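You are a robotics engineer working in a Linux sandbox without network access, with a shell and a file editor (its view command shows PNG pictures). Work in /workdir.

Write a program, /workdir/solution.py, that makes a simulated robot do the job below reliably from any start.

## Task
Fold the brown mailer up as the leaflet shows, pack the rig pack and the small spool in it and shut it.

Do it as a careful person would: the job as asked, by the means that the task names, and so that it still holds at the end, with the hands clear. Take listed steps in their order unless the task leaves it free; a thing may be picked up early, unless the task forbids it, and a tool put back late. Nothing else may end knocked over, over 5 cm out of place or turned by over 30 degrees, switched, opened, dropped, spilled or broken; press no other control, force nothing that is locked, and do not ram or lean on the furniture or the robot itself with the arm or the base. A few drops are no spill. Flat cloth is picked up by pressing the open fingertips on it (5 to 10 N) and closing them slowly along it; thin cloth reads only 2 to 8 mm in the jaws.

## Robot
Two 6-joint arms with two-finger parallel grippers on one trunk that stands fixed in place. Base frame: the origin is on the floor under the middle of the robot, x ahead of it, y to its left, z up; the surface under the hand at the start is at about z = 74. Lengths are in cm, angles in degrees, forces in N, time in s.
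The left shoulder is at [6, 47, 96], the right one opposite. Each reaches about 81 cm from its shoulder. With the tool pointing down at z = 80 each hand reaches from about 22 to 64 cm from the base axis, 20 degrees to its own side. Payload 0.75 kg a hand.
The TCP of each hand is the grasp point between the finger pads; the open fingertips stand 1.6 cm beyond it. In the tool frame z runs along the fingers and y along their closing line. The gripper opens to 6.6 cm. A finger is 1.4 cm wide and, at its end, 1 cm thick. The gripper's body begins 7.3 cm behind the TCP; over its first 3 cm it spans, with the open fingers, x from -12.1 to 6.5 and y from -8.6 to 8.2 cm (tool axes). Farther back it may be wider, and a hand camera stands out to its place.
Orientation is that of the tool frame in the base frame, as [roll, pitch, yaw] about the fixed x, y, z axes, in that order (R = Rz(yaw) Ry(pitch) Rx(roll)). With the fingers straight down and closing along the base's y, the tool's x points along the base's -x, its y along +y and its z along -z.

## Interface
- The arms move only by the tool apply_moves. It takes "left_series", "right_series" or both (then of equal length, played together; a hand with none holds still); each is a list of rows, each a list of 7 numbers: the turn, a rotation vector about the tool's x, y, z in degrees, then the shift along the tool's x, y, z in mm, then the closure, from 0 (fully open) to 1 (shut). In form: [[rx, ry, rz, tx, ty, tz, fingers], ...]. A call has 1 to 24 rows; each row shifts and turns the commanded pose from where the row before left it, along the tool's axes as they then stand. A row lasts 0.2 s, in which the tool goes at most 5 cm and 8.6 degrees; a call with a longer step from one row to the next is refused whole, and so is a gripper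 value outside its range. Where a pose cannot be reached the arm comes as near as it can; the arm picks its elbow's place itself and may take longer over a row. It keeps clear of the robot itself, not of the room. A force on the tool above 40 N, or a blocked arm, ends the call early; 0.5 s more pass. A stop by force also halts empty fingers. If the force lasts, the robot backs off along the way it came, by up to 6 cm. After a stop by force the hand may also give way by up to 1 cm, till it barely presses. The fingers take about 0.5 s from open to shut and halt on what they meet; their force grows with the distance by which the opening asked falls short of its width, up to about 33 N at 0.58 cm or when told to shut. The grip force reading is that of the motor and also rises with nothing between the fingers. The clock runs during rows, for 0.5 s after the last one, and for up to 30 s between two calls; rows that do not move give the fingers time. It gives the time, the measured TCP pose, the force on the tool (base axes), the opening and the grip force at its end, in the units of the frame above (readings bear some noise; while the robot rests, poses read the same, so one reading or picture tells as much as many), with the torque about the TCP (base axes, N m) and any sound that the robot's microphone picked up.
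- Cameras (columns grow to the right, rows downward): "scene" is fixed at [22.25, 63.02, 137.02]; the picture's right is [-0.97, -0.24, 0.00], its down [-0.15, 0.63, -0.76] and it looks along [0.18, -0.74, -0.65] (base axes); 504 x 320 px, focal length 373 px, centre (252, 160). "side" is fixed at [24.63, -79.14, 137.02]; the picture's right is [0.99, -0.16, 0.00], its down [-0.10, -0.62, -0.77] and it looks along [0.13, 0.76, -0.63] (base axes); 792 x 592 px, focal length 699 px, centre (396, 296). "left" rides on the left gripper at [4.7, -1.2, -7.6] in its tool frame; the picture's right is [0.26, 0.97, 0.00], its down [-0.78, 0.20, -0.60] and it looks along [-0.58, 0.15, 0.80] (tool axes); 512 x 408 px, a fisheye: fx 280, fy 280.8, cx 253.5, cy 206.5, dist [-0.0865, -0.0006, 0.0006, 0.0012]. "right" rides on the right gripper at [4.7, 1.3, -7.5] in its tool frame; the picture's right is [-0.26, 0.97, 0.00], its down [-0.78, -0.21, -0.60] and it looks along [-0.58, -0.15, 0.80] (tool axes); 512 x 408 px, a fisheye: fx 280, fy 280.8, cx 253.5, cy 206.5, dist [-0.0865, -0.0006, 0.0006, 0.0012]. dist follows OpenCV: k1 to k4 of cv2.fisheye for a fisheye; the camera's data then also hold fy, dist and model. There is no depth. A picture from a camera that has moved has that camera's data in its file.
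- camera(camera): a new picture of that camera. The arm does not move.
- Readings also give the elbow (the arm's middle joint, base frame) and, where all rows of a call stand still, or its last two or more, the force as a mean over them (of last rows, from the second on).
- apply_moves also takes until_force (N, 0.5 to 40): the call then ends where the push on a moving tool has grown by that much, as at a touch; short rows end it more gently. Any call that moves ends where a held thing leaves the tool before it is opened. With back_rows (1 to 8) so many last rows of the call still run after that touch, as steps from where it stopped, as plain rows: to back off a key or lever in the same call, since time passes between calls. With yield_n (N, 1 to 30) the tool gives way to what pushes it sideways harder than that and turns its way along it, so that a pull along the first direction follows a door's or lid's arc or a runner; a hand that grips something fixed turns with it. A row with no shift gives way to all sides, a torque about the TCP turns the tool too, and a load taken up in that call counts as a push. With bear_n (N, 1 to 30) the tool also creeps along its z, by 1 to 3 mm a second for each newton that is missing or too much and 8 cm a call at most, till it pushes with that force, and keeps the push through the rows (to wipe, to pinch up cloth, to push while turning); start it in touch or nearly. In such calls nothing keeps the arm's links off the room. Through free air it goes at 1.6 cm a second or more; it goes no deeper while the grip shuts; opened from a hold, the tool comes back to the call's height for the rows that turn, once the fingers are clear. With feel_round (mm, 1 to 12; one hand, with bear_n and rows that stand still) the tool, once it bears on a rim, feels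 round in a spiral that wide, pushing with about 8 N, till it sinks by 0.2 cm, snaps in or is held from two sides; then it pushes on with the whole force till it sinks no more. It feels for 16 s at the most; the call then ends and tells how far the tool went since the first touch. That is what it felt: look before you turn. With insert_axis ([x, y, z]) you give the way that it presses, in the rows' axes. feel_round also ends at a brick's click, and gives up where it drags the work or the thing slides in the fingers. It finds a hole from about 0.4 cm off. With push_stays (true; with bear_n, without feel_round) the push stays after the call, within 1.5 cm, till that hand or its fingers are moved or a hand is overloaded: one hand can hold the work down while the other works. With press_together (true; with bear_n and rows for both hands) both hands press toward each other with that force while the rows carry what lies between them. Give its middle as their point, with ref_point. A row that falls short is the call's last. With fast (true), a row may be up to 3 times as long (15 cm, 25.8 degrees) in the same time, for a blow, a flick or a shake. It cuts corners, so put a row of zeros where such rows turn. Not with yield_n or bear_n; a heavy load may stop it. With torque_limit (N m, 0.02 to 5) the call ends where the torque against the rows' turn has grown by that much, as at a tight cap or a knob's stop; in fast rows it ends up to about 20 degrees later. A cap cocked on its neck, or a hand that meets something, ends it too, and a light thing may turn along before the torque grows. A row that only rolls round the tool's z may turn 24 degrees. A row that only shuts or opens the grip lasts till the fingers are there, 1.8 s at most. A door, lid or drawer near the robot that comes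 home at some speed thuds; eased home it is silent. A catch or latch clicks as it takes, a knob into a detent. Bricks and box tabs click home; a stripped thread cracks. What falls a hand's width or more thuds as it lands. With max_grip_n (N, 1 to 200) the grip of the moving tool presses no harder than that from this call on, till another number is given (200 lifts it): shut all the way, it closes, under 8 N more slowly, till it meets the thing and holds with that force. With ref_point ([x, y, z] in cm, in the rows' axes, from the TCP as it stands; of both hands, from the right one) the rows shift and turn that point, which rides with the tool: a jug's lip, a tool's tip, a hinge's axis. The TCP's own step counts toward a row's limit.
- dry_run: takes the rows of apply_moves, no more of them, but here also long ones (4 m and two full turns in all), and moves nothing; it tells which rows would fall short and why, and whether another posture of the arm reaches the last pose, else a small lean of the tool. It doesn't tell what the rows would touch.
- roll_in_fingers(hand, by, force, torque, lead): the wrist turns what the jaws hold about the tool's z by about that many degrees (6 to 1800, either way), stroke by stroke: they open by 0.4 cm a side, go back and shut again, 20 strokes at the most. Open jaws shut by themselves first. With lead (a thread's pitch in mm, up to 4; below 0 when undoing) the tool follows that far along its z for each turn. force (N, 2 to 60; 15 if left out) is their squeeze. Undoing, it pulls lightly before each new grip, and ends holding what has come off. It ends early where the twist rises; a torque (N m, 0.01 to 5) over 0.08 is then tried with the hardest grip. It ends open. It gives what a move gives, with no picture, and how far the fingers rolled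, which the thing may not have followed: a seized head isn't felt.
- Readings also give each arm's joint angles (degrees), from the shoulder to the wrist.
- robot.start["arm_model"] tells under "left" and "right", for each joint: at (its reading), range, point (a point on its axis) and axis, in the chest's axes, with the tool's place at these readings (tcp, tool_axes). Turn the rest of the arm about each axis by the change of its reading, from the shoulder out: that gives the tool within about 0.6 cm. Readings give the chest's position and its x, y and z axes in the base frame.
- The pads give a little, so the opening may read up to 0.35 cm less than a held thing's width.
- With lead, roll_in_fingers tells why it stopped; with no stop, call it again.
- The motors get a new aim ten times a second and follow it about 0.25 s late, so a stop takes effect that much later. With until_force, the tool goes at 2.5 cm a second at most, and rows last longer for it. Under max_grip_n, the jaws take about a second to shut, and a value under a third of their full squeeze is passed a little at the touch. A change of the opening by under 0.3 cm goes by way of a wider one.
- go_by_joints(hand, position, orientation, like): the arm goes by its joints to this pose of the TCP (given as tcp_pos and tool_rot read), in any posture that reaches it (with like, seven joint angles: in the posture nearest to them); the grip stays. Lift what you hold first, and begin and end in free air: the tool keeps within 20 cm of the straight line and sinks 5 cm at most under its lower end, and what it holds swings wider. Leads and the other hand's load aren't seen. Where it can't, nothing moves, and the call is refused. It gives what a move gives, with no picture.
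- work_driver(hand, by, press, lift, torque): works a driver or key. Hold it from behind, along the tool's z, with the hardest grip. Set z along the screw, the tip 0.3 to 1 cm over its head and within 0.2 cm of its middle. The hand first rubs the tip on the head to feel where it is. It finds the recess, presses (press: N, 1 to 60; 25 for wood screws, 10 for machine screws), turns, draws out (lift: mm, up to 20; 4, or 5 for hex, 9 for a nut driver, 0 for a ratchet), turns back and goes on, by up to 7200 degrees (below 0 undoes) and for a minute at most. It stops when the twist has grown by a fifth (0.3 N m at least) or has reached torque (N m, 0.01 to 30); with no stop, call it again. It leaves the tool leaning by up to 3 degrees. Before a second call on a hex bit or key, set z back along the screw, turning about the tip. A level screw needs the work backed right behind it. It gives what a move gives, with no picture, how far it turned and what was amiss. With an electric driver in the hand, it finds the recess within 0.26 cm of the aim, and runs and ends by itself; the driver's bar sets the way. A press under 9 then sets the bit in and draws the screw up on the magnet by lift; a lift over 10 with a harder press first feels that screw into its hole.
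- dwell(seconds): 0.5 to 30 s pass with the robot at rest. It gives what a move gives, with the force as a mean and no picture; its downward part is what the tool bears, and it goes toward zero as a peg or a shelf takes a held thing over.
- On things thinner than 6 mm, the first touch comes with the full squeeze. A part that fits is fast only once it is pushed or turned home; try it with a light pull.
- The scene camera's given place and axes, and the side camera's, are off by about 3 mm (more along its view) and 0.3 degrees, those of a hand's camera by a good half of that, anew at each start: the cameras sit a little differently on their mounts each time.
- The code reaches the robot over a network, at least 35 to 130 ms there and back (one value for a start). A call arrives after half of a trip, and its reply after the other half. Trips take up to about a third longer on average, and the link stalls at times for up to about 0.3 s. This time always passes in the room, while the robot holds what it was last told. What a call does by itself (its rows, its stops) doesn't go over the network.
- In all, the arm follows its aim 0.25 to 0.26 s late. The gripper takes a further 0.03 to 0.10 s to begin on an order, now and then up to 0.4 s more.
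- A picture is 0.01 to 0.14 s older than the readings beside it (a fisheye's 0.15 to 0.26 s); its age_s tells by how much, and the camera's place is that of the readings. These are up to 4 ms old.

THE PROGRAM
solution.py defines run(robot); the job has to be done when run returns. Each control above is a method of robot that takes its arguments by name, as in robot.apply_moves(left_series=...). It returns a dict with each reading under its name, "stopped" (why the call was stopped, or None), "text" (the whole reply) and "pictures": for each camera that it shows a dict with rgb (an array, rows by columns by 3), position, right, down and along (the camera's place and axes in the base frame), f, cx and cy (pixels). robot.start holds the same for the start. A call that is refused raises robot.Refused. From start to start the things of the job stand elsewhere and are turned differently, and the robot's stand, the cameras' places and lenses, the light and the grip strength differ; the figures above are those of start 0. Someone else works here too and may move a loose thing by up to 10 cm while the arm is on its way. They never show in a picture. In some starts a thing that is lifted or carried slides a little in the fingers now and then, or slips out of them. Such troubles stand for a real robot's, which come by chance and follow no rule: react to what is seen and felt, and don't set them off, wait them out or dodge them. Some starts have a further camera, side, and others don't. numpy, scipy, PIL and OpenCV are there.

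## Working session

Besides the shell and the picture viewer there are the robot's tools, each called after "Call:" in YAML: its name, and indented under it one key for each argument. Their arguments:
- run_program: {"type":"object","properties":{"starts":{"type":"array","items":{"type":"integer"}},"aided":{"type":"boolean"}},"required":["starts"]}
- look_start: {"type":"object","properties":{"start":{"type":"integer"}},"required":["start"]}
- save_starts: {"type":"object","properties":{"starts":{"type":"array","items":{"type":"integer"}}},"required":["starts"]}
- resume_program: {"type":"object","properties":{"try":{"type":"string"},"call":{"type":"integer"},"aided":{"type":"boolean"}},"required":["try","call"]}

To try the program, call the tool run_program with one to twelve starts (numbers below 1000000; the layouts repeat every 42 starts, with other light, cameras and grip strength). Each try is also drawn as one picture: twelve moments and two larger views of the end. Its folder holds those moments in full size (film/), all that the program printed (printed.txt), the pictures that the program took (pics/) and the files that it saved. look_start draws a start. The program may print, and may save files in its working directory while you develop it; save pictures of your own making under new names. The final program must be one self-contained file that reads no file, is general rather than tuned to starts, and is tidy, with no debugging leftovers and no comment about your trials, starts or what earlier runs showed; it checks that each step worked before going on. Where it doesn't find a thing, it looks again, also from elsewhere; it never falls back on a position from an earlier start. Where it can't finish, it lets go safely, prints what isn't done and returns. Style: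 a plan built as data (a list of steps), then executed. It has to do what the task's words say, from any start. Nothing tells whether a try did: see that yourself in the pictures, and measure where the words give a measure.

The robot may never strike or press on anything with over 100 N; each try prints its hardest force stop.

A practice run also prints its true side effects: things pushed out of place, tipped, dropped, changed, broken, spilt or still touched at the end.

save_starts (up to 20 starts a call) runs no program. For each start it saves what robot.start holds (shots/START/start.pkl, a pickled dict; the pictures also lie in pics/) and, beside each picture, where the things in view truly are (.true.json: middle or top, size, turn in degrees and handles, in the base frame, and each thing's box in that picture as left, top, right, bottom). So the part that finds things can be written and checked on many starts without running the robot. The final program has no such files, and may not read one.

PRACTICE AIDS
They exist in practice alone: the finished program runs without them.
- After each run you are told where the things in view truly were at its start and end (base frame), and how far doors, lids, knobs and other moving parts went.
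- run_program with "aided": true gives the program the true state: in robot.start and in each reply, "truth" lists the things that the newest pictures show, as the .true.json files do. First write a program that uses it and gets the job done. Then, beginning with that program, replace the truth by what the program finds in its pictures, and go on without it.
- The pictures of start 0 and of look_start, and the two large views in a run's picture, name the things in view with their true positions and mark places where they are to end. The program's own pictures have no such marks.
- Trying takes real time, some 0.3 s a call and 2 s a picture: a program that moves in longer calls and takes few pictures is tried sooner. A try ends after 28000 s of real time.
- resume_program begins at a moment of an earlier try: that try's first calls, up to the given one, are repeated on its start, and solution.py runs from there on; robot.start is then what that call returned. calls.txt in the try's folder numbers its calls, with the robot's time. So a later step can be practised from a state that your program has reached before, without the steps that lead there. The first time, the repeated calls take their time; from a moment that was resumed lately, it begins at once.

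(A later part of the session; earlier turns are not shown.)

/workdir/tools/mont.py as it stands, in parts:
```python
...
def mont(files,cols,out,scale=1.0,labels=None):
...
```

```bash
cd /workdir && cat job.py
```

```text
from geo import *
import exp
G=lambda w:float(np.clip(1-w/6.6,0,1))
def way(p,R=None,grip=None,**more): return dict(p=p,R=R,grip=grip,**more)
def arm_points(a,q,grip):
    "points on the hand and forearm"
    p,R=a.true(q); elbow=SH[a.name]+turn(EZ*SIGN[a.name]*q[0])@turn(EY*q[1])@[5.955,0,30]; wrist=p-21.6*R[:,2]
    return hand_points(p,R,grip)[::3],wrist+np.linspace(0,1,14)[:,None]*(elbow-wrist)
def apart(A,B):
    from scipy.spatial.distance import cdist
    return min(cdist(A[0],B[0]).min(),cdist(A[0],B[1]).min()-3.5,cdist(A[1],B[0]).min()-3.5,cdist(A[1],B[1]).min()-7)-1.5
def raised(a,q,lift):
    "the same wrist angles with the wrist higher, drawn in where the arm would be stretched"
    if lift==0: return q
    p,R=fk(a.name,q); w=p-19.97*R[:,2]-SH[a.name]+lift*EZ
    w[:2]*=min(1,np.sqrt(max(56**2-w[2]**2,400))/np.hypot(*w[:2]))
    return np.r_[ik(a.name,w+SH[a.name]+19.97*R[:,2],R)[:3],q[3:]]
class Stuck(Exception): pass
class Job:
    foot=62
    def __init__(s,rig):
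        s.rig=rig; s.L,s.R=rig.L,rig.R; s.box=None
    def look(s,*cams):
        A=dict(s.box.angles) if s.box else {}
        for c in cams or('scene','side','left'):
            s.rig.pic(c); s.note(A)
        return s.box
    def note(s,A=None):
        A=dict(s.box.angles) if A is None else A
        A.update({exp.NAMES.get(k,k):v for k,v in exp.angs(s.rig).items()}); m=exp.truth(s.rig).get('brown mailer')
        s.box=Box([*m['centre'][:2],m['yaw']] if m else s.box.pose,A)
        if m: s.tilt=m['tilt']; s.z=m['centre'][2]
    shown={}
    def rep(s,tag,a=None):
        s.note(); a=a or s.L; b=s.box; r=s.rig.r; new={k:v for k,v in b.angles.items() if abs(v-s.shown.get(k,0))>1.5}; s.shown={**s.shown,**new}
        print(tag,'%.0f'%r['time'],((a.now[0]-a.goal[0])@b.R).round(1),'w%.1f/%.0f'%(r[a.name+'_grip_width'],r[a.name+'_finger_force']),(r[a.name+'_ft_force']@b.R).round().astype(int),' '.join(f'{k}={v:.0f}' for k,v in new.items()),b.pose,f'TILT {s.tilt}' if s.tilt else '')
    def other(s,a):
        o=s.R if a is s.L else s.L
        return arm_points(o,o.want,o.grip)
    def room(s,a,q,grip,box,other,skip=-1,ignore=()):
        out=gaps(box,*a.true(q),grip,skip,ignore,s.foot); out['arm']=apart(arm_points(a,q,grip),other)
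        return worst(out)
    def rate(s,a,ways,flip,ignore=()):
        "the first posture of a move and how much room the whole move leaves"
        q=None; R=None; grip=a.grip; Q=[]; other=s.other(a); least=(9,'')
        for w in ways:
            p=p if w.get('p') is None else w['p']; R=R if w.get('R') is None else w['R']; grip=grip if w.get('grip') is None else w['grip']
            n=ik(a.name,p-a.cal[6:9]-TIP*R[:,2],R,None if q is None else q+a.cal[:6])
            if n is None: return (-9,'reach'),None
            n=(flipped(n) if q is None and flip else n)-a.cal[:6]
            q=n if q is None else q+wrap(n-q); Q.append((q,grip,w))
        J=np.array([q for q,_,_ in Q]); least=(round(min(margin(J)-2,abs(J[:,4]).min()-12)/5,1),'joints')
        if least[0]<=0: return (least[0]-5,'joints'),None
        for q,grip,w in Q: least=min(least,s.room(a,q,grip,w.get('box',s.box),other,w.get('skip',6.5),ignore))
        return least,J[0]
    def best(s,a,options,ignore=(),enough=1.5):
        found=[]
        for key,ways in options.items():
            for flip in(False,True):
                least,q=s.rate(a,ways,flip,ignore)
                found.append((min(least[0],enough)-(0 if q is None else abs(q-a.want)[3:].sum()/2000),least,key,flip,q))
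        found.sort(key=lambda f:-f[0])
        if found[0][1][0]<.3: print([(float(f[1][0]),f[1][1],f[2],f[3]) for f in found if f[1][1]!='joints'][:5])
        return found[0]
    def start(s,a,options,ignore=(),enough=1.5):
        "go to the beginning of the option that leaves most room"
        score,least,key,flip,q=s.best(a,options,ignore,enough); print('  choice',key,flip,least)
        if least[0]<0: raise Stuck('no room')
        s.travel(a,q,options[key][0].get('grip')); return key
    def travel(s,a,q,grip=None):
        grip=a.grip if grip is None else grip; other=s.other(a); found=[]
        room=lambda q,g:s.room(a,q,g,s.box,other)[0]
        ends=room(a.want,a.grip),room(q,grip)
        for up,down in((0,0),(4,4),(9,9),(15,15),(22,22),(30,30)):
            stops=[a.want,raised(a,a.want,up),raised(a,q,down),q]
            legs=[np.linspace(u,v,int(max(abs(v-u)*[2,2,2,1,1,1])/7)+2)[1:] for u,v in zip(stops,stops[1:])]
            path=np.vstack(legs); far=np.minimum(ends[0]-.3+np.abs(path-a.want).max(1)/10,ends[1]-.3+np.abs(path-q).max(1)/10)
            slack=min(room(x,min(grip,a.grip))-min(2,f) for x,f in zip(path,far)); found.append((slack,legs))
            if slack>=0: break
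        slack,legs=max(found,key=lambda f:f[0])
        if slack<0: print('  tight travel',slack)
        if slack<-1.5: raise Stuck('no way')
        rows=lambda leg,g:[(x,g,np.zeros(3)) for x in leg]
        if abs(np.vstack(legs)[:,4]).min()>15 and q[4]*a.want[4]>0:
            s.rig.play({a:rows(legs[0],a.grip)+rows(legs[1],grip)+rows(legs[2],grip)},max_grip_n=200)
        else:
            for leg in legs:
                if abs(leg[-1]-a.want).max()>.1: s.hop(a,leg[-1])
            s.rig.play({a:rows([q]*2,grip)},max_grip_n=200)
    def hop(s,a,q,depth=2):
        try: s.rig.jumpq(a,q)
        except s.rig.robot.Refused:
            print('  refused',a.want.round(),q.round())
            if not depth: raise Stuck('no way')
            s.hop(a,(a.want+q)/2,depth-1); s.hop(a,q,depth-1)
    def go(s,a,*ways,**kw):
        r=s.rig.go(a,*ways,**kw)
        if r['stopped']: raise Stuck(r['stopped'])
        return r
    def park(s,a): s.travel(a,a.solve(np.array([32,-SIGN[a.name]*30,96.]),frame(-EZ,EY)))
    def wait(s,t): s.rig.take(s.rig.robot.dwell(seconds=t))

    def straddle_ways(s,box,panel,along,spin,top,lean,width=None):
        hinge,az,length={'front':((along,-5.15),90,5.8),'bearL':((-8.5,along),0,4.8),'innerL':((-15.31,along),0,5.64),'innerR':((15.31,along),180,5.64)}[panel]
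        angle=box.angles.get(panel,0); reach=length*cosd(angle)+.15*sind(angle); c=float(np.clip(6.15-reach,.45,.5+angle/25)); span=min(6.6,reach+c+.9)
        n=box.R@[cosd(az),sind(az),0]; H=box.at(*hinge,0)
        def at(th,w,F,g,up=0,**k):
            u=n*cosd(th)-EZ*sind(th)
            p=H+(c+.85)*n+.3*EZ-(w/2+.85)*u if th>=0 else H+c*n+max(.3,(w+.85)*sind(-th))*EZ-w/2*u
            return way(p+(up+.67*abs(sind(lean)))*EZ,box.tool(az,th,az+spin,lean),g,push=-F*EZ,**k)
        w=reach+c-.3; g=G(w-1.1); width=width or w
        return ([at(-3,span,0,G(span),1.5+length*sind(angle)),at(-3,span,0,G(span),.6),at(-2.5,span,19,G(span),rows=3)],[at(-2.5,w,19,g,rows=2)],
                [at(th,width-.012*th,20,g) for th in np.arange(1,top+1,5.)],
                [at(top,width-.012*top,0,g,.3,rows=2),at(top-5,width-.012*top,0,0,1),at(0,6.6,0,0,1.5),at(0,6.6,0,0,6)])
    def ratchet(s,panel,alongs,goal,leans=(0,)):
        a=s.L
        for attempt in range(6):
            if s.box.angles.get(panel,0)>=goal: return
            key=s.start(a,{(x,spin,41,lean):sum(s.straddle_ways(s.box,panel,x,spin,41,lean),[]) for x in alongs for spin in(0,180) for lean in leans},(panel,))
            down,squeeze,_,_=s.straddle_ways(s.box,panel,*key); box=s.box
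            try:
                s.go(a,*down); s.rep('down'); s.go(a,*squeeze,max_grip_n=11); s.rep('squeeze')
                _,_,lift,leave=s.straddle_ways(box,panel,*key,s.rig.r['left_grip_width'])
                s.go(a,*lift); s.rep('up'); s.go(a,*leave)
            except Stuck: s.rig.jump(a,a.now[0]+6*EZ,a.now[1])
            s.look(); s.rep('left')
        raise Stuck('ratchet')
    def pinched(s,box,states,panel,at,edge,az,sign,slack=.9):
        """Ways to fork a panel of the box, to shut on it so that it turns to the first state, and to lead it through the other states."""
        first=states[0]; p,R=first.pinch(panel,at,az,sign); up=first.panel(panel)[0][:,2]
        tip=lambda b:b.pinch(panel,edge,az)[0]; depth=np.linalg.norm(np.subtract(edge,at)); shut=[]
        for b in [box]+between(box,first):
            w=depth*abs(np.tan(np.radians(first.angles[panel]-b.angles[panel])))
            shut.append(way(p+tip(b)-tip(first)+up*w/2,R,G(w+.3),box=b))
        w=(1-shut[0]['grip'])*6.6+2*slack; p=shut[0]['p']
        return ([way(p-(depth+2)*R[:,2],R,G(w)),way(p,R,G(w),skip=1.)],[dict(shut[0],rows=2)]+shut[1:]+[dict(grip=1,rows=2)],
                [way(*b.pinch(panel,at,az,sign),1,box=b) for b in states])
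    def grasp(s,a,fork,shut):
        s.go(a,fork[1],free=True); s.rep('fork',a); s.go(a,*shut,max_grip_n=200); s.rep('shut',a)
        if not .05<s.rig.r[a.name+'_grip_width']<1.4: raise Stuck('missed')
    def drag(s,pose,near=1.5,turned=4):
        "two pressing fingertips take the flat blank along, about two thirds as far as they go"
        a=s.L
        for attempt in range(8):
            box=s.box; off=np.array(pose)-box.pose
            if np.hypot(*off[:2])<near and abs(off[2])<turned: return
            goal=Box(box.pose+off*min(1,10/np.hypot(*off[:2]),20/max(abs(off[2]),1))); options={}
            for x in(-1,-5,3):
                for spin in(0,180):
                    p=box.at(x,0,.3); move=(goal.at(x,0,.3)-p)/.68; R=box.tool(0,0,spin); end=turn(EZ*(goal.pose[2]-box.pose[2])/.6)@R
                    options[x,spin]=[way(p+7*EZ,R,0),way(p+.8*EZ),way(p,push=-10*EZ,rows=2),way(p+move,end,step=1.5),way(p+move+.5*EZ,push=0*EZ),way(p+move+7*EZ)]
            s.go(a,*options[s.start(a,options)][1:]); s.look(); s.rep('dragged')
        raise Stuck('drag')
    def front(s,top=128):
        a=s.L; box=s.box; first=box.folded(front=box.angles['front']+20); over=box.folded(front=top); out=[first]+between(first,over)
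        options={(x,sign):s.pinched(box,out+between(over,box.folded(front=75)),'front',(x,-8.6),(x,-10.95),270,sign) for x in(5.5,0,-5.5) for sign in(1,-1)}
        fork,shut,lead=options[s.start(a,{k:v[0]+v[2][::3] for k,v in options.items()},('front',))]
        s.grasp(a,fork,shut); s.go(a,*lead[:len(out)]); s.wait(2); s.rep('over'); s.go(a,*lead[len(out):]); s.release(a); s.look(); s.rep('left')
    def back_ways(s,pose,ear,x,gam,sign,top=136,bent=-17):
        box=s.box; far=[39,np.clip(box.pose[1],17,22),-67]
        first=box.folded(bearL=max(ear,box.angles['bearL'])); up=Box(far,box.angles).folded(back=95,bearL=0); over=up.folded(back=top,bearL=bent); rest=up.folded(back=80,bearL=0)
        out=[first]+between(first,up)+between(up,over); home=between(over,up)+between(up,rest)+between(rest,Box(pose,rest.angles))
        fork,shut,lead=s.pinched(box,out+home,'bearL',(x,8.6),(-13.1,8.6),180-gam,sign,.7)
        return fork,shut,lead[:len(out)],lead[len(out):]
    def back(s,pose):
        a=s.L; options={(ear,x,gam,sign):s.back_ways(pose,ear,x,gam,sign) for ear in(58,) for x in(-10.9,) for gam in(22,28,36) for sign in(1,-1)}
        fork,shut,out,home=options[s.start(a,{k:v[0]+v[2][::3]+v[2][-1:]+v[3][-1:] for k,v in options.items()},('bearL',))]
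        s.grasp(a,fork,shut); s.go(a,*out); s.wait(3.5); s.look(); s.rep('over')
        s.go(a,*home); s.release(a); s.look(); s.rep('left')
    def release(s,a,back=5,gap=2.8):
        s.go(a,dict(grip=G(gap),rows=2)); p,R=a.goal; s.go(a,way(p-back*R[:,2]))
    def hold(s,side):
        "the right hand pinches the front wall, at the end away from the side that is folded, and presses it down"
        a=s.R; box=s.box; sx=SIDE[side]; options={}
        for tilt in(40,30,50):
            for sign in(1,-1):
                at=np.array([-sx*5.6,-8.9]); az=270-sx*tilt; edge=at+2.05/cosd(tilt)*np.array([cosd(az),sind(az)])
                options[tilt,sign]=s.pinched(box,[box]+between(box,box.folded(front=92)),'front',at,edge,az,sign,1.3)
        fork,shut,lead=options[s.start(a,{k:v[0]+v[2][-1:] for k,v in options.items()},('front','fearL','fearR'))]
        s.grasp(a,fork,shut); s.go(a,*lead,dict(push=-10*EZ,rows=2)); s.look(); s.rep('hold',a)
    def hold_back(s):
        "the right hand pinches the back wall from its right end, sets it upright and presses it down"
        a=s.R; box=s.box; options={}
        for slope in(26,30,36,44):
            for sign in(1,-1):
                at=np.array([7.2,8.6]); edge=at+6/cosd(slope)*np.array([cosd(slope),sind(slope)])
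                options[slope,sign]=s.pinched(box,[box]+between(box,box.folded(back=90)),'back',at,edge,slope,sign,1.5)
        fork,shut,lead=options[s.start(a,{k:v[0]+v[2][-1:] for k,v in options.items()},('back','bearR','lid','wingR'))]
        s.grasp(a,fork,shut); s.go(a,*lead,dict(push=-16*EZ,rows=2)); s.look(); s.rep('hold',a)
    def let_go(s):
        s.go(s.R,dict(push=0*EZ,rows=2)); s.release(s.R,7)
    def push_ways(s,panel,point,top,hand,rest,force=lambda e:0):
        "the closed fingertips push a panel over to the angle top and let it come back; hand(angle) is the tool's orientation"
        def at(angle,off=0):
            b=s.box.folded(**{panel:angle}); R=hand(angle)
            p=touching(b,panel,point,R,off); p[2]=max(p[2],TABLE+drop(R)+.3)
            return way(p,R,1,box=b,push=unit(b.panel(panel)[0][:,2]-EZ)*force(angle))
        begin=s.box.angles.get(panel,0); first,last=at(begin,1.2),at(rest,1)
        return ([way(first['p']-6*first['R'][:,2],first['R'],1),first]+[at(e) for e in np.linspace(begin,top,14)],
                [at(e) for e in np.linspace(top,rest+8,6)]+[last,way(last['p']-6*last['R'][:,2])])
    def push(s,panel,options,seconds=3):
        a=s.L; push,back=options[s.start(a,{k:v[0]+v[1][-1:] for k,v in options.items()},(panel,))]
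        s.go(a,*push[1:]); s.wait(seconds); s.look(); s.rep('over'); s.go(a,*back); s.look(); s.rep('left')
    def press(s):
        a=s.R; box=s.box; options={}
        for tilt in(15,28,40):
            for spin in(90,270):
                R=box.tool(0,tilt,spin); p=box.at(17.5,0,.3+drop(R,0)); options[tilt,spin]=[way(p+6*EZ,R,0),way(p+.8*EZ),way(p,push=-18*EZ,rows=3)]
        s.go(a,*options[s.start(a,options)][1:]); s.rep('pressed',a)
    def front_ways(s,along,spin,top,rest):
        box=s.box; inward=box.R[:,1]
        def at(angle,off=0):
            b=box.folded(front=angle); P,o=b.panel('front'); tilt=np.interp(angle,(40,80),(4,10)); R=box.tool(270,tilt,spin)
            p=behind(P@[along,-10.95,-.15]+o,inward,max(angle,77-tilt),1.4,R,0,off)
            return way(p,R,1,box=b,push=unit(P[:,2]-EZ)*np.interp(angle,(132,150),(0,20)))
        begin=box.angles['front']; first,last=at(begin,1.3),at(rest,1)
        return ([way(first['p']+5*EZ,first['R'],1),first]+[at(e) for e in np.linspace(begin,top,int((top-begin)/8)+2)],
                [at(e) for e in np.linspace(top,rest+4,int((top-rest)/10)+2)]+[last,way(last['p']+6*EZ)])
    def crease(s,top=157):
        s.press(); s.push('front',{spin:s.front_ways(3,spin,top,88) for spin in range(0,360,30)},6)
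        s.go(s.R,dict(push=0*EZ,rows=2),way(s.R.goal[0]+8*EZ)); s.park(s.R)
    def lid_ways(s,az,spin,top):
        box=s.box
        def at(angle,off=0):
            b=box.folded(lid=angle); P,o=b.panel('tuck'); R=box.tool(az,20,spin)
            return way(behind(P@[-2,26.2,.15]+o,box.R[:,1],180-b.angles['back']-angle,2.6,R,0,off),R,1,box=b)
        first,last=at(0,2),at(top*.45,1.5)
        return ([way(first['p']+4*EZ,first['R'],1),first]+[at(e) for e in np.linspace(0,top,9)],[at(e) for e in np.linspace(top,top*.5,4)]+[last,way(last['p']+4*EZ)])
    def recline(s,top=-70):
        s.push('tuck',{(az,spin):s.lid_ways(az,spin,top) for az in(270,235) for spin in range(0,360,30)},2)
    def nudge(s,top=97):
        s.push('front',{spin:s.front_ways(-3.5,spin,top,82) for spin in range(0,360,30)},1)
    def carry(s,pose):
        a=s.L; box=s.box; first=box.folded(bearL=box.angles['bearL']+15); up=box.folded(bearL=88); there=Box(pose,up.angles)
        states=[first]+between(first,up)+between(up,there)+between(there,there.folded(bearL=52))
        options={(az,sign):s.pinched(box,states,'bearL',(-11.1,7.7),np.array([-11.1,7.7])+2.2*np.array([cosd(az),sind(az)])/abs(cosd(az)),az,sign) for az in(180,200,160) for sign in(1,-1)}
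        fork,shut,lead=options[s.start(a,{k:v[0]+v[2][::3]+v[2][-1:] for k,v in options.items()},('bearL',))]
        s.grasp(a,fork,shut); s.go(a,*lead); s.release(a); s.look(); s.rep('carried')
    def ear(s,ear,top=152):
        sx=SIDE[ear[-1]]; sy=1 if ear[0]=='b' else -1; mirror=lambda az:az if sx<0 else 180-az; options={}
        for lean in((180,15),(180,35),(215,25),(215,40),(250,25)):
            for spin in range(0,360,30):
                def hand(e):
                    k=np.clip((e-15)/55,0,1) if sy>0 else 1
                    return s.box.tool(mirror(180+(lean[0]-180)*k),48+(lean[1]-48)*k,spin)
                options[lean,spin]=s.push_ways(ear,(sx*11.9,sy*6.6),top,hand,80)
        s.push(ear,options)
    def side_ways(s,side,along,spin,lean,depth=1.7):
        box=s.box; sx=SIDE[side]; inward=box.R@[-sx,0,0]; ways=[]; outer,top,inner=[box.angles.get(n+side,0) for n in('outer','top','inner')]
        keys=np.array([[max(outer,9),top,inner,42,0],[25,top+3,inner+3,36,0],[50,top+8,inner+8,20,0],[85,top+18,inner+18,12,2.5],[90,45,45,12,5.6],[90,55,55,9,5.2],[90,68,67,3,4.],[90,80,80,0,2.5],[90,88,88,0,1.4]])
        for t in np.arange(0,len(keys)-.9,.25):
            outer,top,inner,tilt,w=[np.interp(t,range(len(keys)),k) for k in keys.T]
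            b=box.folded(**{'outer'+side:outer,'top'+side:top,'inner'+side:inner}); P,o=b.panel('inner'+side)
            R=box.tool(90-90*sx,tilt,spin,lean*np.clip(t-1.4,0,1)); across=R[:,1]*np.sign(R[:,1]@inward); slope=min(outer+top+inner,360)
            slope=max(slope,80-tilt); corners=[across*(w/2+k)+R[:,0]*x for k in(0,.85) for x in(-.67,.67)]
            touch=P@[sx*20.95,along,-.15]+o-depth*(EZ*sind(slope)-inward*cosd(slope)); n=inward*sind(slope)+EZ*cosd(slope)
            corner=max(corners,key=lambda c:c@n); corner=corner-(corner@box.R[:,1])*box.R[:,1]
            p=touch-corner; p[2]=max(p[2],TABLE+.9); ways.append(way(p,R,G(w),box=b))
        first=ways[0]['p']-3.5*inward
        return [way(first+5*EZ,ways[0]['R'],1),way(first)]+ways
    def side(s,side):
        a=s.L; options={(along,spin,lean):s.side_ways(side,along,spin,lean) for along in(-.4,-1.1) for spin in(180,) for lean in(0,8,14,20)}
        ways=options[s.start(a,{k:v[::2] for k,v in options.items()},tuple(n+side for n in('outer','top','inner')))]
        p,R=s.R.goal; s.go(a,ways[1]); s.go(s.R,way(p+1.2*EZ,turn(s.box.R[:,1]*-SIDE[side]*5)@R,push=0*EZ,rows=3)); s.look(); s.rep('raised',s.R); print(s.z)
        s.go(a,ways[2]); s.go(s.R,way(p,R,rows=3),dict(push=-16*EZ,rows=2)); s.look(); s.rep('lowered',s.R)
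        for lo,hi in((3,19),(19,27),(27,99)):
            s.go(a,*ways[lo:hi]); s.look(); s.rep(f'side {hi}')
        s.go(a,dict(grip=1,rows=4),max_grip_n=200); s.look(); s.rep('squeeze')
        s.go(a,way(a.goal[0]-.7*EZ,push=-16*EZ,rows=5)); s.look(); s.rep('down')
        s.go(a,dict(push=0*EZ),dict(grip=G(3),rows=4)); s.look(); s.rep('open')
        s.go(a,way(a.goal[0]+9*EZ)); s.look(); s.rep('left')
SIDE={'L':-1,'R':1}
def touching(box,panel,at,R,off=0,finger=None):
    "the fingertip place from which the finger touches the panel's outer face near a point"
    finger=np.vstack([FINGER,FINGER*[1,-1,1]]) if finger is None else finger
    P,t=box.panel(panel); n,d=SIDES[panel]; q=finger@R.T@P+[*at,0]
    over=(q[:,:2]@n.T-d).max(1)<0
    return P@[*at,-.15-off-q[over,2].max()]+t
def behind(edge,inward,slope,depth,R,width,off=0):
    "the hand's place at which a fingertip touches a plane from behind, at some depth below the plane's upper edge"
    n=inward*sind(slope)+EZ*cosd(slope); along=np.cross(inward,EZ); across=R[:,1]*np.sign(R[:,1]@inward+1e-9)
    corner=max([across*k+R[:,0]*x for k in(width/2+.85,width/2 if width else -.85) for x in(-.67,.67)],key=lambda c:c@n)
    return edge-depth*(EZ*sind(slope)-inward*cosd(slope))-off*n-corner+(corner@along)*along
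def between(a,b,n=None):
    "states from box a to box b"
    keys=set(a.angles)|set(b.angles); d={k:b.angles.get(k,0)-a.angles.get(k,0) for k in keys}; move=b.pose-a.pose
    n=n or int(max([np.hypot(*move[:2])/1.5,abs(move[2])/4]+[abs(v)/5 for v in d.values()]))+1
    return [Box(a.pose+move*i/n,{k:a.angles.get(k,0)+d[k]*i/n for k in keys}) for i in range(1,n+1)]
def resume(robot,name='s13'):
    j=Job(exp.resume(robot,name)); j.look(); j.shown=dict(j.box.angles); return j

def fresh(robot,name='s1'):
    import pickle
    old,_=pickle.load(open(f'/workdir/ck/{name}.pkl','rb')); rig=Rig(robot)
    for h,a in rig.arms.items(): a.cal=old.arms[h].cal
    j=Job(rig); j.look(); j.shown=dict(j.box.angles); rig.jump(rig.R,[32,-38,100],frame(-EZ,EY)); return j

def resume_held(robot):
    import pickle
    old,_=pickle.load(open('/workdir/ck/s13.pkl','rb')); rig=Rig(robot)
    for h,a in rig.arms.items():
        a.cal=old.arms[h].cal; a.grip=float(np.clip(1-robot.start[h+'_grip_width']/6.6,0,1))
    rig.take(dict(robot.start,stopped=None,text='time')); rig.calls=0; rig.R.grip=1
    p,R=rig.L.now; rig.jump(rig.L,p+2*EZ,R); p,R=rig.R.now; rig.jump(rig.R,p+.3*EZ,R); rig.go(rig.R,way(p,R,1,push=-16*EZ,rows=2))
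    j=Job(rig); j.look(); j.shown={}; j.rep('resumed'); return j
```

```bash
cd /workdir && cat geo.py exp.py fake.py solution.py last.sh
```

```text
from core import *
def mirrored(points): return [(-x,y) for x,y in points[::-1]]
def both_sides(points): return points+mirrored(points)
PANELS={'base':both_sides([(8.83,-5.15),(8.83,5.15)]),'front':both_sides([(8.55,-10.95),(8.55,-5.15)]),'back':both_sides([(8.55,5.15),(8.55,10.95)]),
        'lid':both_sides([(7.85,10.95),(7.85,20.96)]),'tuck':both_sides([(7.3,20.96),(7.3,24),(7.0,25.1),(6.2,25.9),(5.1,26.2)])}
EAR=[(8.5,5.5),(13.1,5.5),(13.3,6),(13.3,9.2),(10.8,10.65),(8.5,10.8)]
for name,points in {'bear':EAR,'fear':[(x,-y) for x,y in EAR[::-1]],'outer':[(8.83,-5.3),(14.62,-5.3),(14.62,5.3),(8.83,5.3)],
        'top':[(14.62,-4.95),(15.31,-4.95),(15.31,4.95),(14.62,4.95)],'inner':[(15.31,-4.92),(20.95,-4.6),(20.95,4.6),(15.31,4.92)],
        'wing':[(7.68,11.1),(9,11.55),(10.3,12.4),(11.5,13.7),(12.7,15.5),(12.7,18.65),(7.68,20.4)]}.items():
    PANELS[name+'R'],PANELS[name+'L']=points,mirrored(points)
PANELS={k:np.array(v,float) for k,v in PANELS.items()}
def sides(poly):
    t=np.roll(poly,-1,0)-poly; n=np.c_[t[:,1],-t[:,0]]/np.linalg.norm(t,axis=1)[:,None]
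    return n,(n*poly).sum(1)
SIDES={k:sides(v) for k,v in PANELS.items()}
def shell(a,b,step=1.1):
    "points on the skin of the solid between two rectangles (x0, x1, y0, y1, z)"
    a,b=np.array(a,float),np.array(b,float); n=int(abs(b[4]-a[4])/step)+2; out=[]
    for i in range(n):
        x0,x1,y0,y1,z=a+(b-a)*i/(n-1)
        xs,ys=np.linspace(x0,x1,int((x1-x0)/step)+2),np.linspace(y0,y1,int((y1-y0)/step)+2)
        out+=[(x,y,z) for x in xs for y in ys if i in(0,n-1) or x in(xs[0],xs[-1]) or y in(ys[0],ys[-1])]
    return np.array(out)
BODY=np.vstack([shell((-2,2,-7.6,7.6,-9.4),(-2,2,-7.6,7.6,-11.6)),shell((-3,3,-2.6,2.6,-11.6),(-3,3,-2.6,2.6,-24),1.6),shell((3.5,6.3,-2.3,2.3,-9),(3.5,6.6,-2.3,2.3,-12)),
    shell((-10.9,-10.2,-2.3,2.3,-10),(-12.1,-6,-2.3,2.3,-12.2)),shell((-12.1,-3,-2.3,2.3,-12.6),(-7,-3,-2.3,2.3,-16.3),1.5)])
FINGER=np.vstack([shell((-.67,.67,0,.85,0),(-2.4,2.4,0,2.2,-6.3),.9),shell((-2.4,2.4,0,2.3,-7),(-2.2,2.2,0,2.5,-9))])
def hand_points(p,R,grip,skip=-1):
    f=FINGER[FINGER[:,2]<-skip]+[0,3.3*(1-grip),0]
    return np.vstack([BODY,f,f*[1,-1,1]])@R.T+p
class Box:
    def __init__(s,pose,angles=None): s.pose=np.array(pose,float); s.angles=dict(angles or {}); s.R=turn(EZ*s.pose[2]); s.origin=np.array([*s.pose[:2],TABLE])
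    def at(s,x,y,z): return s.R@[x,y,z]+s.origin
    def local(s,p): return (p-s.origin)@s.R
    def folded(s,**angles): return Box(s.pose,{**s.angles,**angles})
    def panel(s,name):
        R,t=place(name,s.angles); return s.R@R,s.at(*t)
    def tool(s,az,tilt,spin,lean=0):
        "hand leaning by tilt toward the mailer-frame azimuth az; spin = azimuth of tool y before that; lean raises the wide side of the hand"
        return s.R@turn(np.array([-sind(az),cosd(az),0])*tilt)@frame(-EZ,[cosd(spin),sind(spin),0])@turn(-EY*lean)
    def gaps(s,points,ignore=()):
        out={}
        for name,(n,d) in SIDES.items():
            if name not in ignore:
                R,t=s.panel(name); q=(points-t)@R
                out[name]=np.hypot(np.maximum((q[:,:2]@n.T-d).max(1),0),np.maximum(abs(q[:,2])-.15,0)).min()
        return out
    def pinch(s,panel,at,az,sign=1):
        "tool lying in the panel's plane, coming from the flat azimuth az"
        R,t=s.panel(panel); return R@[*at,0]+t,frame(-R@[cosd(az),sind(az),0],sign*R[:,2])
def gaps(box,p,R,grip,skip=-1,ignore=(),foot=99):
    P=hand_points(p,R,grip,skip); out=box.gaps(P,ignore)
    out['table']=(hand_points(p,R,grip) if skip<2 else P)[:,2].min()-TABLE; out['robot']=np.maximum(P[:,0]-18.5,P[:,2]-84).min(); out['leaflet']=(foot+.25*(P[:,2]-TABLE)-P[:,0]).min()
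    return out
def worst(G):
    k=min(G,key=G.get); return round(float(G[k]),1),k
def joints(h,poses,flip=False):
    q=None; out=[]
    for p,R in poses:
        n=ik(h,p-TIP*R[:,2],R,q)
        if n is None: return None
        if q is None and flip: n=flipped(n)
        if q is not None: n=q+wrap(n-q)
        q=n; out.append(q)
    return np.array(out)
def margin(Q): return -99 if Q is None else min((Q-LO).min(),(HI-Q).min(),Q[:,2].min()-18)
from core import *
import os
class Box:
    def __init__(s,pose): s.pose=np.array(pose,float)
    @property
    def R(s): return turn(EZ*s.pose[2])
    def at(s,x,y,z): return s.R@[x,y,z]+[s.pose[0],s.pose[1],TABLE]
    def local(s,p): return s.R.T@(p-[s.pose[0],s.pose[1],TABLE])
    def tool(s,az,tilt,spin):
        "hand leaning by tilt toward the mailer-frame azimuth az; spin = azimuth of tool y before the lean"
        R0=frame(-EZ,[cosd(spin),sind(spin),0])
        return s.R@turn(np.array([-sind(az),cosd(az),0])*tilt)@R0
def truth(rig):
    return {t['name']:t for t in rig.r.get('truth') or []}
def boxtruth(rig):
    m=truth(rig)['brown mailer']; return Box([*m['centre'][:2],m['yaw']])
def show(rig,a,box,tag=''):
    T=truth(rig); m=T.get('brown mailer')
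    ang={''.join(w[0] for w in n[13:].split()):t['now'] for n,t in T.items() if 'now' in t and abs(t['now'])>0.9}
    print(tag,a.name[0],'want',box.local(a.goal[0]),'is',box.local(a.now[0]),'F',(box.R.T@rig.r[a.name+'_ft_force']).round(0),ang,(box.local(np.array(m['centre'])).round(1),round(m['yaw']-box.pose[2]),m['tilt']) if m else '')
def save(rig,name,**kw):
    pickle.dump((rig,kw),open(f'/workdir/ck/{name}.pkl','wb')); print('CHECKPOINT',name,'call',rig.calls)
def load(robot,name):
    rig,kw=pickle.load(open(f'/workdir/ck/{name}.pkl','rb')); rig.robot=robot; rig.log=[]; return rig,kw
def survey(rig,box):
    for a,o,sg in ((rig.L,rig.R,1),(rig.R,rig.L,-1)):
        az=180 if sg>0 else 0; shots=[]
        rig.jump(o,[32,-sg*38,100],frame(-EZ,EY))
        for k,(x,y,z,daz,tilt,spin) in enumerate([(9,-4,16,0,15,180),(8,-4,9,0,40,180),(5,-6,14,50,30,150),(12,-2,11,-40,30,210),(10,-5,12,20,25,230),(12,-3,15,0,35,130)]):
            p,R=box.at(-sg*x,y,z),box.tool(az+sg*daz,tilt,spin)
            if k==0: rig.jump(a,p,R)
            else: rig.go(a,(p,R,0),free=True); show(rig,a,box)
            pic=rig.pic(a.name); c,n,cov=fit_flat(rig.camera_of(pic),box.pose,a.now[0]); shots.append((pic,c,cov))
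            e=calibrate(rig,a,shots); print(n,e[-1])
        print(a.cal,'\n',e,'\n',a.edge)
def angs(rig):
    return {''.join(w[0] for w in n[13:].split()):t['now'] for n,t in truth(rig).items() if 'now' in t}
def resume(robot,name='s1',rise=2):
    "calibration from a checkpoint, commanded poses resynchronised"
    old,kw=pickle.load(open(f'/workdir/ck/{name}.pkl','rb')); rig=Rig(robot)
    for h,a in rig.arms.items():
        a.cal=old.arms[h].cal; a.grip=float(np.clip(1-robot.start[h+'_grip_width']/6.6,0,1))
    rig.take(dict(robot.start,stopped=None,text='time')); rig.calls=0
    for a in rig.arms.values():
        p,R=a.now; rig.jump(a,p+rise*EZ,R)
    return rig
G=lambda w:float(np.clip(1-w/6.6,0,1))
def straddle(rig,a,box,hinge,az,reach,top,spin,rep,press=22,grip=11,rate=5.,c=.45):
    "hinge: point (X,Y); az: inward direction; reach: horizontal distance hinge-edge"
    n=box.R@[cosd(az),sind(az),0]; H=box.at(*hinge,0)
    def pose(th,w):
        Rt=box.tool(az,th,spin); u=n*cosd(th)-EZ*sind(th)
        if th>=0: return H+(c+.85)*n+.3*EZ-(w/2+.85)*u,Rt
        return H+c*n+max(.3,(w+.85)*sind(-th))*EZ-w/2*u,Rt
    def way(th,w,F,g,up=0,**k):
        p,Rt=pose(th,w); return dict(p=p+up*EZ,R=Rt,push=-F*EZ,grip=g,**k)
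    w0=min(6.6,reach+c+.8)
    rig.go(a,way(-3,w0,0,G(w0),max(1.5,6.3-reach)),way(-3,w0,0,G(w0),.6),way(-2.5,w0,press,G(w0),rows=3)); rep('flat')
    w=reach+.15; g=G(w-1.1)
    rig.go(a,way(-2.5,w,press,g,rows=2),max_grip_n=grip); rep('squeeze')
    w=rig.r[a.name+'_grip_width']
    rig.go(a,*[way(th,w-.012*th,press,g) for th in np.arange(1,top+1,rate)]); rep('up')
    w-=.012*top
    rig.go(a,way(top,w,0,g,.3,rows=2),way(top-5,w,0,0,1),way(0,6.6,0,0,1.5)); rep('open')
NAMES={'fw':'front','bw':'back','l':'lid','tf':'tuck','lfe':'fearL','rfe':'fearR','lbe':'bearL','rbe':'bearR','llw':'wingL','rlw':'wingR','low':'outerL','row':'outerR','lwt':'topL','rwt':'topR','liw':'innerL','riw':'innerR'}
class Seen:
    "newest true values"
    def __init__(s,rig): s.rig=rig; s.A={}; s.box=None
    def update(s):
        for k,v in angs(s.rig).items(): s.A[NAMES.get(k,k)]=v
        m=truth(s.rig).get('brown mailer')
        if m: s.box=Box([*m['centre'][:2],m['yaw']]); s.tilt=m['tilt']
        return s
    def look(s,*cams):
        for c in cams or ('side',): s.rig.pic(c); s.update()
        return s.box
    def rep(s,tag,a=None):
        s.update(); a=a or s.rig.L; b=s.box; r=s.rig.r
        print(tag,'%.0f'%r['time'],b.R.T@(a.now[0]-a.goal[0]),'w',r[a.name+'_grip_width'],r[a.name+'_finger_force'],(b.R.T@r[a.name+'_ft_force']).round(0),' '.join(f'{k}={v:.0f}' for k,v in s.A.items() if abs(v)>1.5),b.pose,s.tilt or '')
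def pinch_pose(box,panel,angles,at,az,sign=1,off=0):
    "tool lying in the panel's plane, coming from the flat azimuth az"
    R,t=place(panel,angles); d=R@[cosd(az),sind(az),0]
    return box.at(*(R@[*at,off]+t)),box.R@frame(-d,sign*R[:,2])
def straddle2(rig,a,box,hinge,az,length,phi,top,spin,rep,press=22,grip=11,c=.5,end=90,back=15):
    "lift by the edge, then turn back while squeezing"
    n=box.R@[cosd(az),sind(az),0]; H=box.at(*hinge,0); reach=length*cosd(phi)
    def pose(th,w):
        Rt=box.tool(az,th,spin); u=n*cosd(th)-EZ*sind(th)
        if th>=0: return H+(c+.85)*n+.3*EZ-(w/2+.85)*u,Rt
        return H+c*n+max(.3,(w+.85)*sind(-th))*EZ-w/2*u,Rt
    def way(th,w,F,g,up=0,**k):
        p,Rt=pose(th,w); return dict(p=p+up*EZ,R=Rt,push=-F*EZ,grip=g,**k)
    w0=min(6.6,reach+c+.8)
    rig.go(a,way(-3,w0,0,G(w0),max(1.5,6.3-reach)),way(-3,w0,0,G(w0),.6),way(-2.5,w0,press,G(w0),rows=3),max_grip_n=200); rep('flat')
    w=reach+c-.3; g=G(w-1.1)
    rig.go(a,way(-2.5,w,press,g,rows=2),max_grip_n=grip); rep('squeeze')
    w=rig.r[a.name+'_grip_width']
    rig.go(a,*[way(th,w-.012*th,press,g) for th in np.arange(1,top+1,5.)]); rep('up')
    W=lambda th,f:(c+.85)*cosd(th)-.85+length*cosd(f-th)
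    f0=phi+top+12
    for lo,hi in((0,.5),(.5,1)):
        ws=[]
        for k in np.linspace(lo,hi,6)[1:]:
            th=top+(back-top)*min(1,k*1.3); w=W(th,f0+(end-f0)*k); ws.append(way(th,w,press,G(w-.9)))
        rig.go(a,*ws); rep('back')
    rig.take(rig.robot.dwell(seconds=2))
    rig.go(a,way(back,w,0,G(w-.9),.3,rows=2),way(5,w,0,G(5),.8),way(0,5,0,G(5),1.5),way(0,5,0,G(5),6),max_grip_n=200); rep('open')
"kinematic stand-in for quick offline checks of reach and room"
from job import *
import pickle,job
class FakeRig(Rig):
    def take(s,r): pass
    def play(s,paths,free=False,**kw):
        for a,p in paths.items():
            a.want,a.grip,a.push=p[-1]; a.q=a.want.copy(); s.r[a.name+'_grip_width']=max(.2,6.6*(1-a.grip)+(1.1 if kw.get('max_grip_n')==11 else 0)); s.rows=getattr(s,'rows',0)+len(p)
        s.r['stopped']=None; return s.r
    def jumpq(s,a,q): a.want=q; a.q=q.copy(); print('   jump',a.name,q.round())
class Rb:
    start=pickle.load(open('/workdir/shots/0/start.pkl','rb'))
    def dwell(s,**k): pass
class FakeJob(Job):
    def look(s,*c): return s.box
    def rep(s,*a): pass
    def note(s,*a): pass
def make(pose,**angles):
    j=FakeJob(FakeRig(Rb())); j.R.want=j.R.q=ik('right',np.array([32,-38,100.]),frame(-EZ,EY)); j.L.want=j.L.q=ik('left',np.array([36,28,102.]),frame(-EZ,EY)); j.box=Box(pose,angles); return j
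import sys; sys.path.insert(0,'/workdir')
from job import *
def run(robot):
    j=resume(robot); j.foot=62
    try:
        j.hold_back(); j.recline(); j.ear('bearL'); j.ear('fearL'); j.nudge(); print('CALL',j.rig.calls); j.side('L')
    except Stuck as e: print('STUCK',e); j.look()
#!/bin/bash
d=$(ls -d /workdir/runs/* | tail -1); echo $d; grep -v '^\.\.\.\.' $d/printed.txt | cut -c1-${1:-220}
```

```bash
cd /workdir && ls runs | tail -5; ls runs/060_start13 runs/060_start13/film; ls runs/060_start13/pics | tail -30; ./last.sh; tail -40 runs/060_start13/calls.txt | cut -c1-150
```

```text
056_start13
057_start13
058_start13
059_start13
060_start13
runs/060_start13:
calls.txt
film
film.png
pics
printed.txt
solution.py

runs/060_start13/film:
00_162s.png
01_195s.png
02_217s.png
03_246s.png
04_252s.png
05_281s.png
06_301s.png
07_314s.png
08_327s.png
09_336s.png
10_340s.png
11_344s.png
266_scene.json
266_scene.png
267_side.json
267_side.png
268_left.json
268_left.png
270_scene.json
270_scene.png
271_side.json
271_side.png
272_left.json
272_left.png
274_scene.json
274_scene.png
275_side.json
275_side.png
276_left.json
276_left.png
278_scene.json
278_scene.png
279_side.json
279_side.png
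280_left.json
280_left.png
282_scene.json
282_scene.png
283_side.json
283_side.png
284_left.json
284_left.png
/workdir/runs/060_start13
  choice (30, 1) True (1.9, 'table')
fork 229 [-0.  -0.2  0.2] w3.3/0 [ 3 -1  1]  [  35.    17.4 -109. ] 
shut 231 [-0.1 -0.1  0.1] w0.3/21 [ 2 -1  2]  [  34.9   17.4 -109. ] 
hold 233 [-0.1  0.1  0.1] w0.3/22 [-5  2 12] back=90 fearR=-13 [  35.2   17.3 -109. ] 
  choice (270, 210) False (6.0, 'arm')
over 249 [ 0.1 -0.1  0.1] w0.0/17 [-1 -5  1] back=88 lid=-66 tuck=-3 wingR=32 [  35.5   17.3 -112. ] 
left 251 [ 0.1 -0.1 -0.1] w0.0/16 [ 0  0 -2] lid=-44 wingR=24 [  35.3   17.3 -110. ] 
  choice ((215, 25), 330) False (2.2, 'table')
over 278 [-0.1  0.1 -0. ] w0.0/16 [ 0 -4  0] bearL=157 back=90 lid=-42 [  35.1   17.2 -109. ] 
left 281 [ 0.1  0.3 -0.1] w0.0/16 [ 1  3 -2] bearL=90 [  35.1   17.2 -109. ] 
  choice ((180, 15), 300) False (2.2, 'front')
over 301 [-0.   0.   0.2] w0.0/16 [ 0  3 -1] fearL=141 front=77 [  35.    17.2 -109. ] 
left 304 [ 0.   0.1 -0.1] w0.0/16 [ 0  0 -2] fearL=81 [  35.    17.2 -109. ] 
  choice 240 False (1.9, 'robot')
over 312 [-0.2 -0.1 -0. ] w0.0/16 [-3 -6  4] front=93 [  35.1   17.2 -109. ] 
left 314 [ 0.2 -0.1 -0.2] w0.0/16 [ 0  1 -1] front=88 tuck=-1 [  35.1   17.2 -109. ] 
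CALL 59
  choice (-0.4, 180, 8) False (1.9, 'wingL')
raised 324 [ 0.  -0.  -0.2] w0.2/21 [-3  1 -3] back=86 outerR=3 [  35.    17.5 -109. ] TILT 6
75.5
lowered 327 [0.  0.  0.1] w0.2/21 [-1 -1 13] innerL=4 topL=4 outerL=8 back=90 lid=-40 outerR=1 [  35.    17.2 -109. ] 
side 19 331 [-0.1  0.1  0.2] w5.6/0 [-1  2  3] innerL=12 topL=73 outerL=90 fearL=90 front=84 wingR=22 [  34.9   17.2 -109. ] 
side 27 333 [0.1 0.3 0.2] w4.1/1 [ 0 -2  3] innerL=35 topL=95 outerL=88 [  35.    17.2 -109. ] 
side 99 336 [0.6 0.3 0.6] w2.1/20 [ 4 -5 22] innerL=63 outerL=90 [  35.    17.2 -109. ] 
squeeze 338 [0.6 0.3 0.6] w2.1/20 [ 4 -3 18]  [  35.    17.2 -109. ] 
down 340 [0.6 0.3 1.3] w2.1/20 [  1 -11  32]  [  35.    17.2 -109. ] 
open 342 [0.3 0.2 0.4] w3.1/2 [4 0 6] topL=98 [  35.1   17.2 -110. ] 
left 343 [-0.2  0.1 -0.1] w3.0/0 [-1  0 -2] innerL=35 topL=56 outerL=51 fearL=83 [  35.1   17.3 -110. ] 
209 320.8 s apply_moves
210 321.6 s apply_moves
211 322.6 s apply_moves
212 323.8 s apply_moves
213 323.9 s camera
214 324.0 s camera
215 324.1 s camera
216 325.1 s apply_moves
217 326.7 s apply_moves
218 326.8 s camera
219 326.9 s camera
220 327.1 s camera
221 330.9 s apply_moves
222 331.0 s camera
223 331.1 s camera
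224 331.2 s camera
225 333.4 s apply_moves
226 333.5 s camera
227 333.6 s camera
228 333.7 s camera
229 335.9 s apply_moves
230 336.0 s camera
231 336.1 s camera
232 336.2 s camera
233 337.6 s apply_moves
234 337.7 s camera
235 337.8 s camera
236 337.9 s camera
237 339.6 s apply_moves
238 339.6 s camera
239 339.7 s camera
240 339.8 s camera
241 341.6 s apply_moves
242 341.7 s camera
243 341.8 s camera
244 341.9 s camera
245 343.2 s apply_moves
246 343.2 s camera
247 343.4 s camera
248 343.5 s camera
```

```bash
cd /workdir && ls runs/060_start13/pics | grep png | sed -n 1,200p | tr '\n' ' '; cat tools/mont.py
```

```text
182_left.png 185_scene.png 186_side.png 187_left.png 195_scene.png 196_side.png 197_left.png 205_scene.png 206_side.png 207_left.png 209_scene.png 210_side.png 211_left.png 217_scene.png 218_side.png 219_left.png 221_scene.png 222_side.png 223_left.png 228_scene.png 229_side.png 230_left.png 232_scene.png 233_side.png 234_left.png 238_scene.png 239_side.png 240_left.png 242_scene.png 243_side.png 244_left.png 249_scene.png 250_side.png 251_left.png 254_scene.png 255_side.png 256_left.png 258_scene.png 259_side.png 260_left.png 262_scene.png 263_side.png 264_left.png 266_scene.png 267_side.png 268_left.png 270_scene.png 271_side.png 272_left.png 274_scene.png 275_side.png 276_left.png 278_scene.png 279_side.png 280_left.png 282_scene.png 283_side.png 284_left.png import sys,cv2,numpy as np
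def mont(files,cols,out,scale=1.0,labels=None):
    ims=[cv2.imread(f) if isinstance(f,str) else f for f in files]
    h=max(i.shape[0] for i in ims); w=max(i.shape[1] for i in ims)
    rows=(len(ims)+cols-1)//cols
    M=np.zeros((rows*h,cols*w,3),np.uint8)
    for k,i in enumerate(ims):
        i=i.copy()
        if labels: cv2.putText(i,str(labels[k]),(4,18),0,0.6,(0,255,255),2)
        M[(k//cols)*h:(k//cols)*h+i.shape[0],(k%cols)*w:(k%cols)*w+i.shape[1]]=i
    if scale!=1: M=cv2.resize(M,None,fx=scale,fy=scale,interpolation=cv2.INTER_AREA if scale<1 else cv2.INTER_CUBIC)
    cv2.imwrite(out,M)
if __name__=='__main__':
    mont(sys.argv[4:],int(sys.argv[2]),sys.argv[1],float(sys.argv[3]),[f.split('/')[-1][:-4] for f in sys.argv[4:]])
```

```bash
cd /workdir && P=runs/060_start13/pics; python tools/mont.py view/a.png 3 1 $P/260_left.png $P/264_left.png $P/268_left.png $P/258_scene.png $P/262_scene.png $P/266_scene.png; python - <<'E'
import cv2
P='/workdir/runs/060_start13/pics/'
from tools.mont import mont
ims=[cv2.resize(cv2.imread(P+f'{n}_side.png')[100:340,330:600],None,fx=2,fy=2,interpolation=cv2.INTER_CUBIC) for n in(259,263,267,283)]
mont(ims,2,'/workdir/view/b.png')
E
```

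```text
(no output)
```

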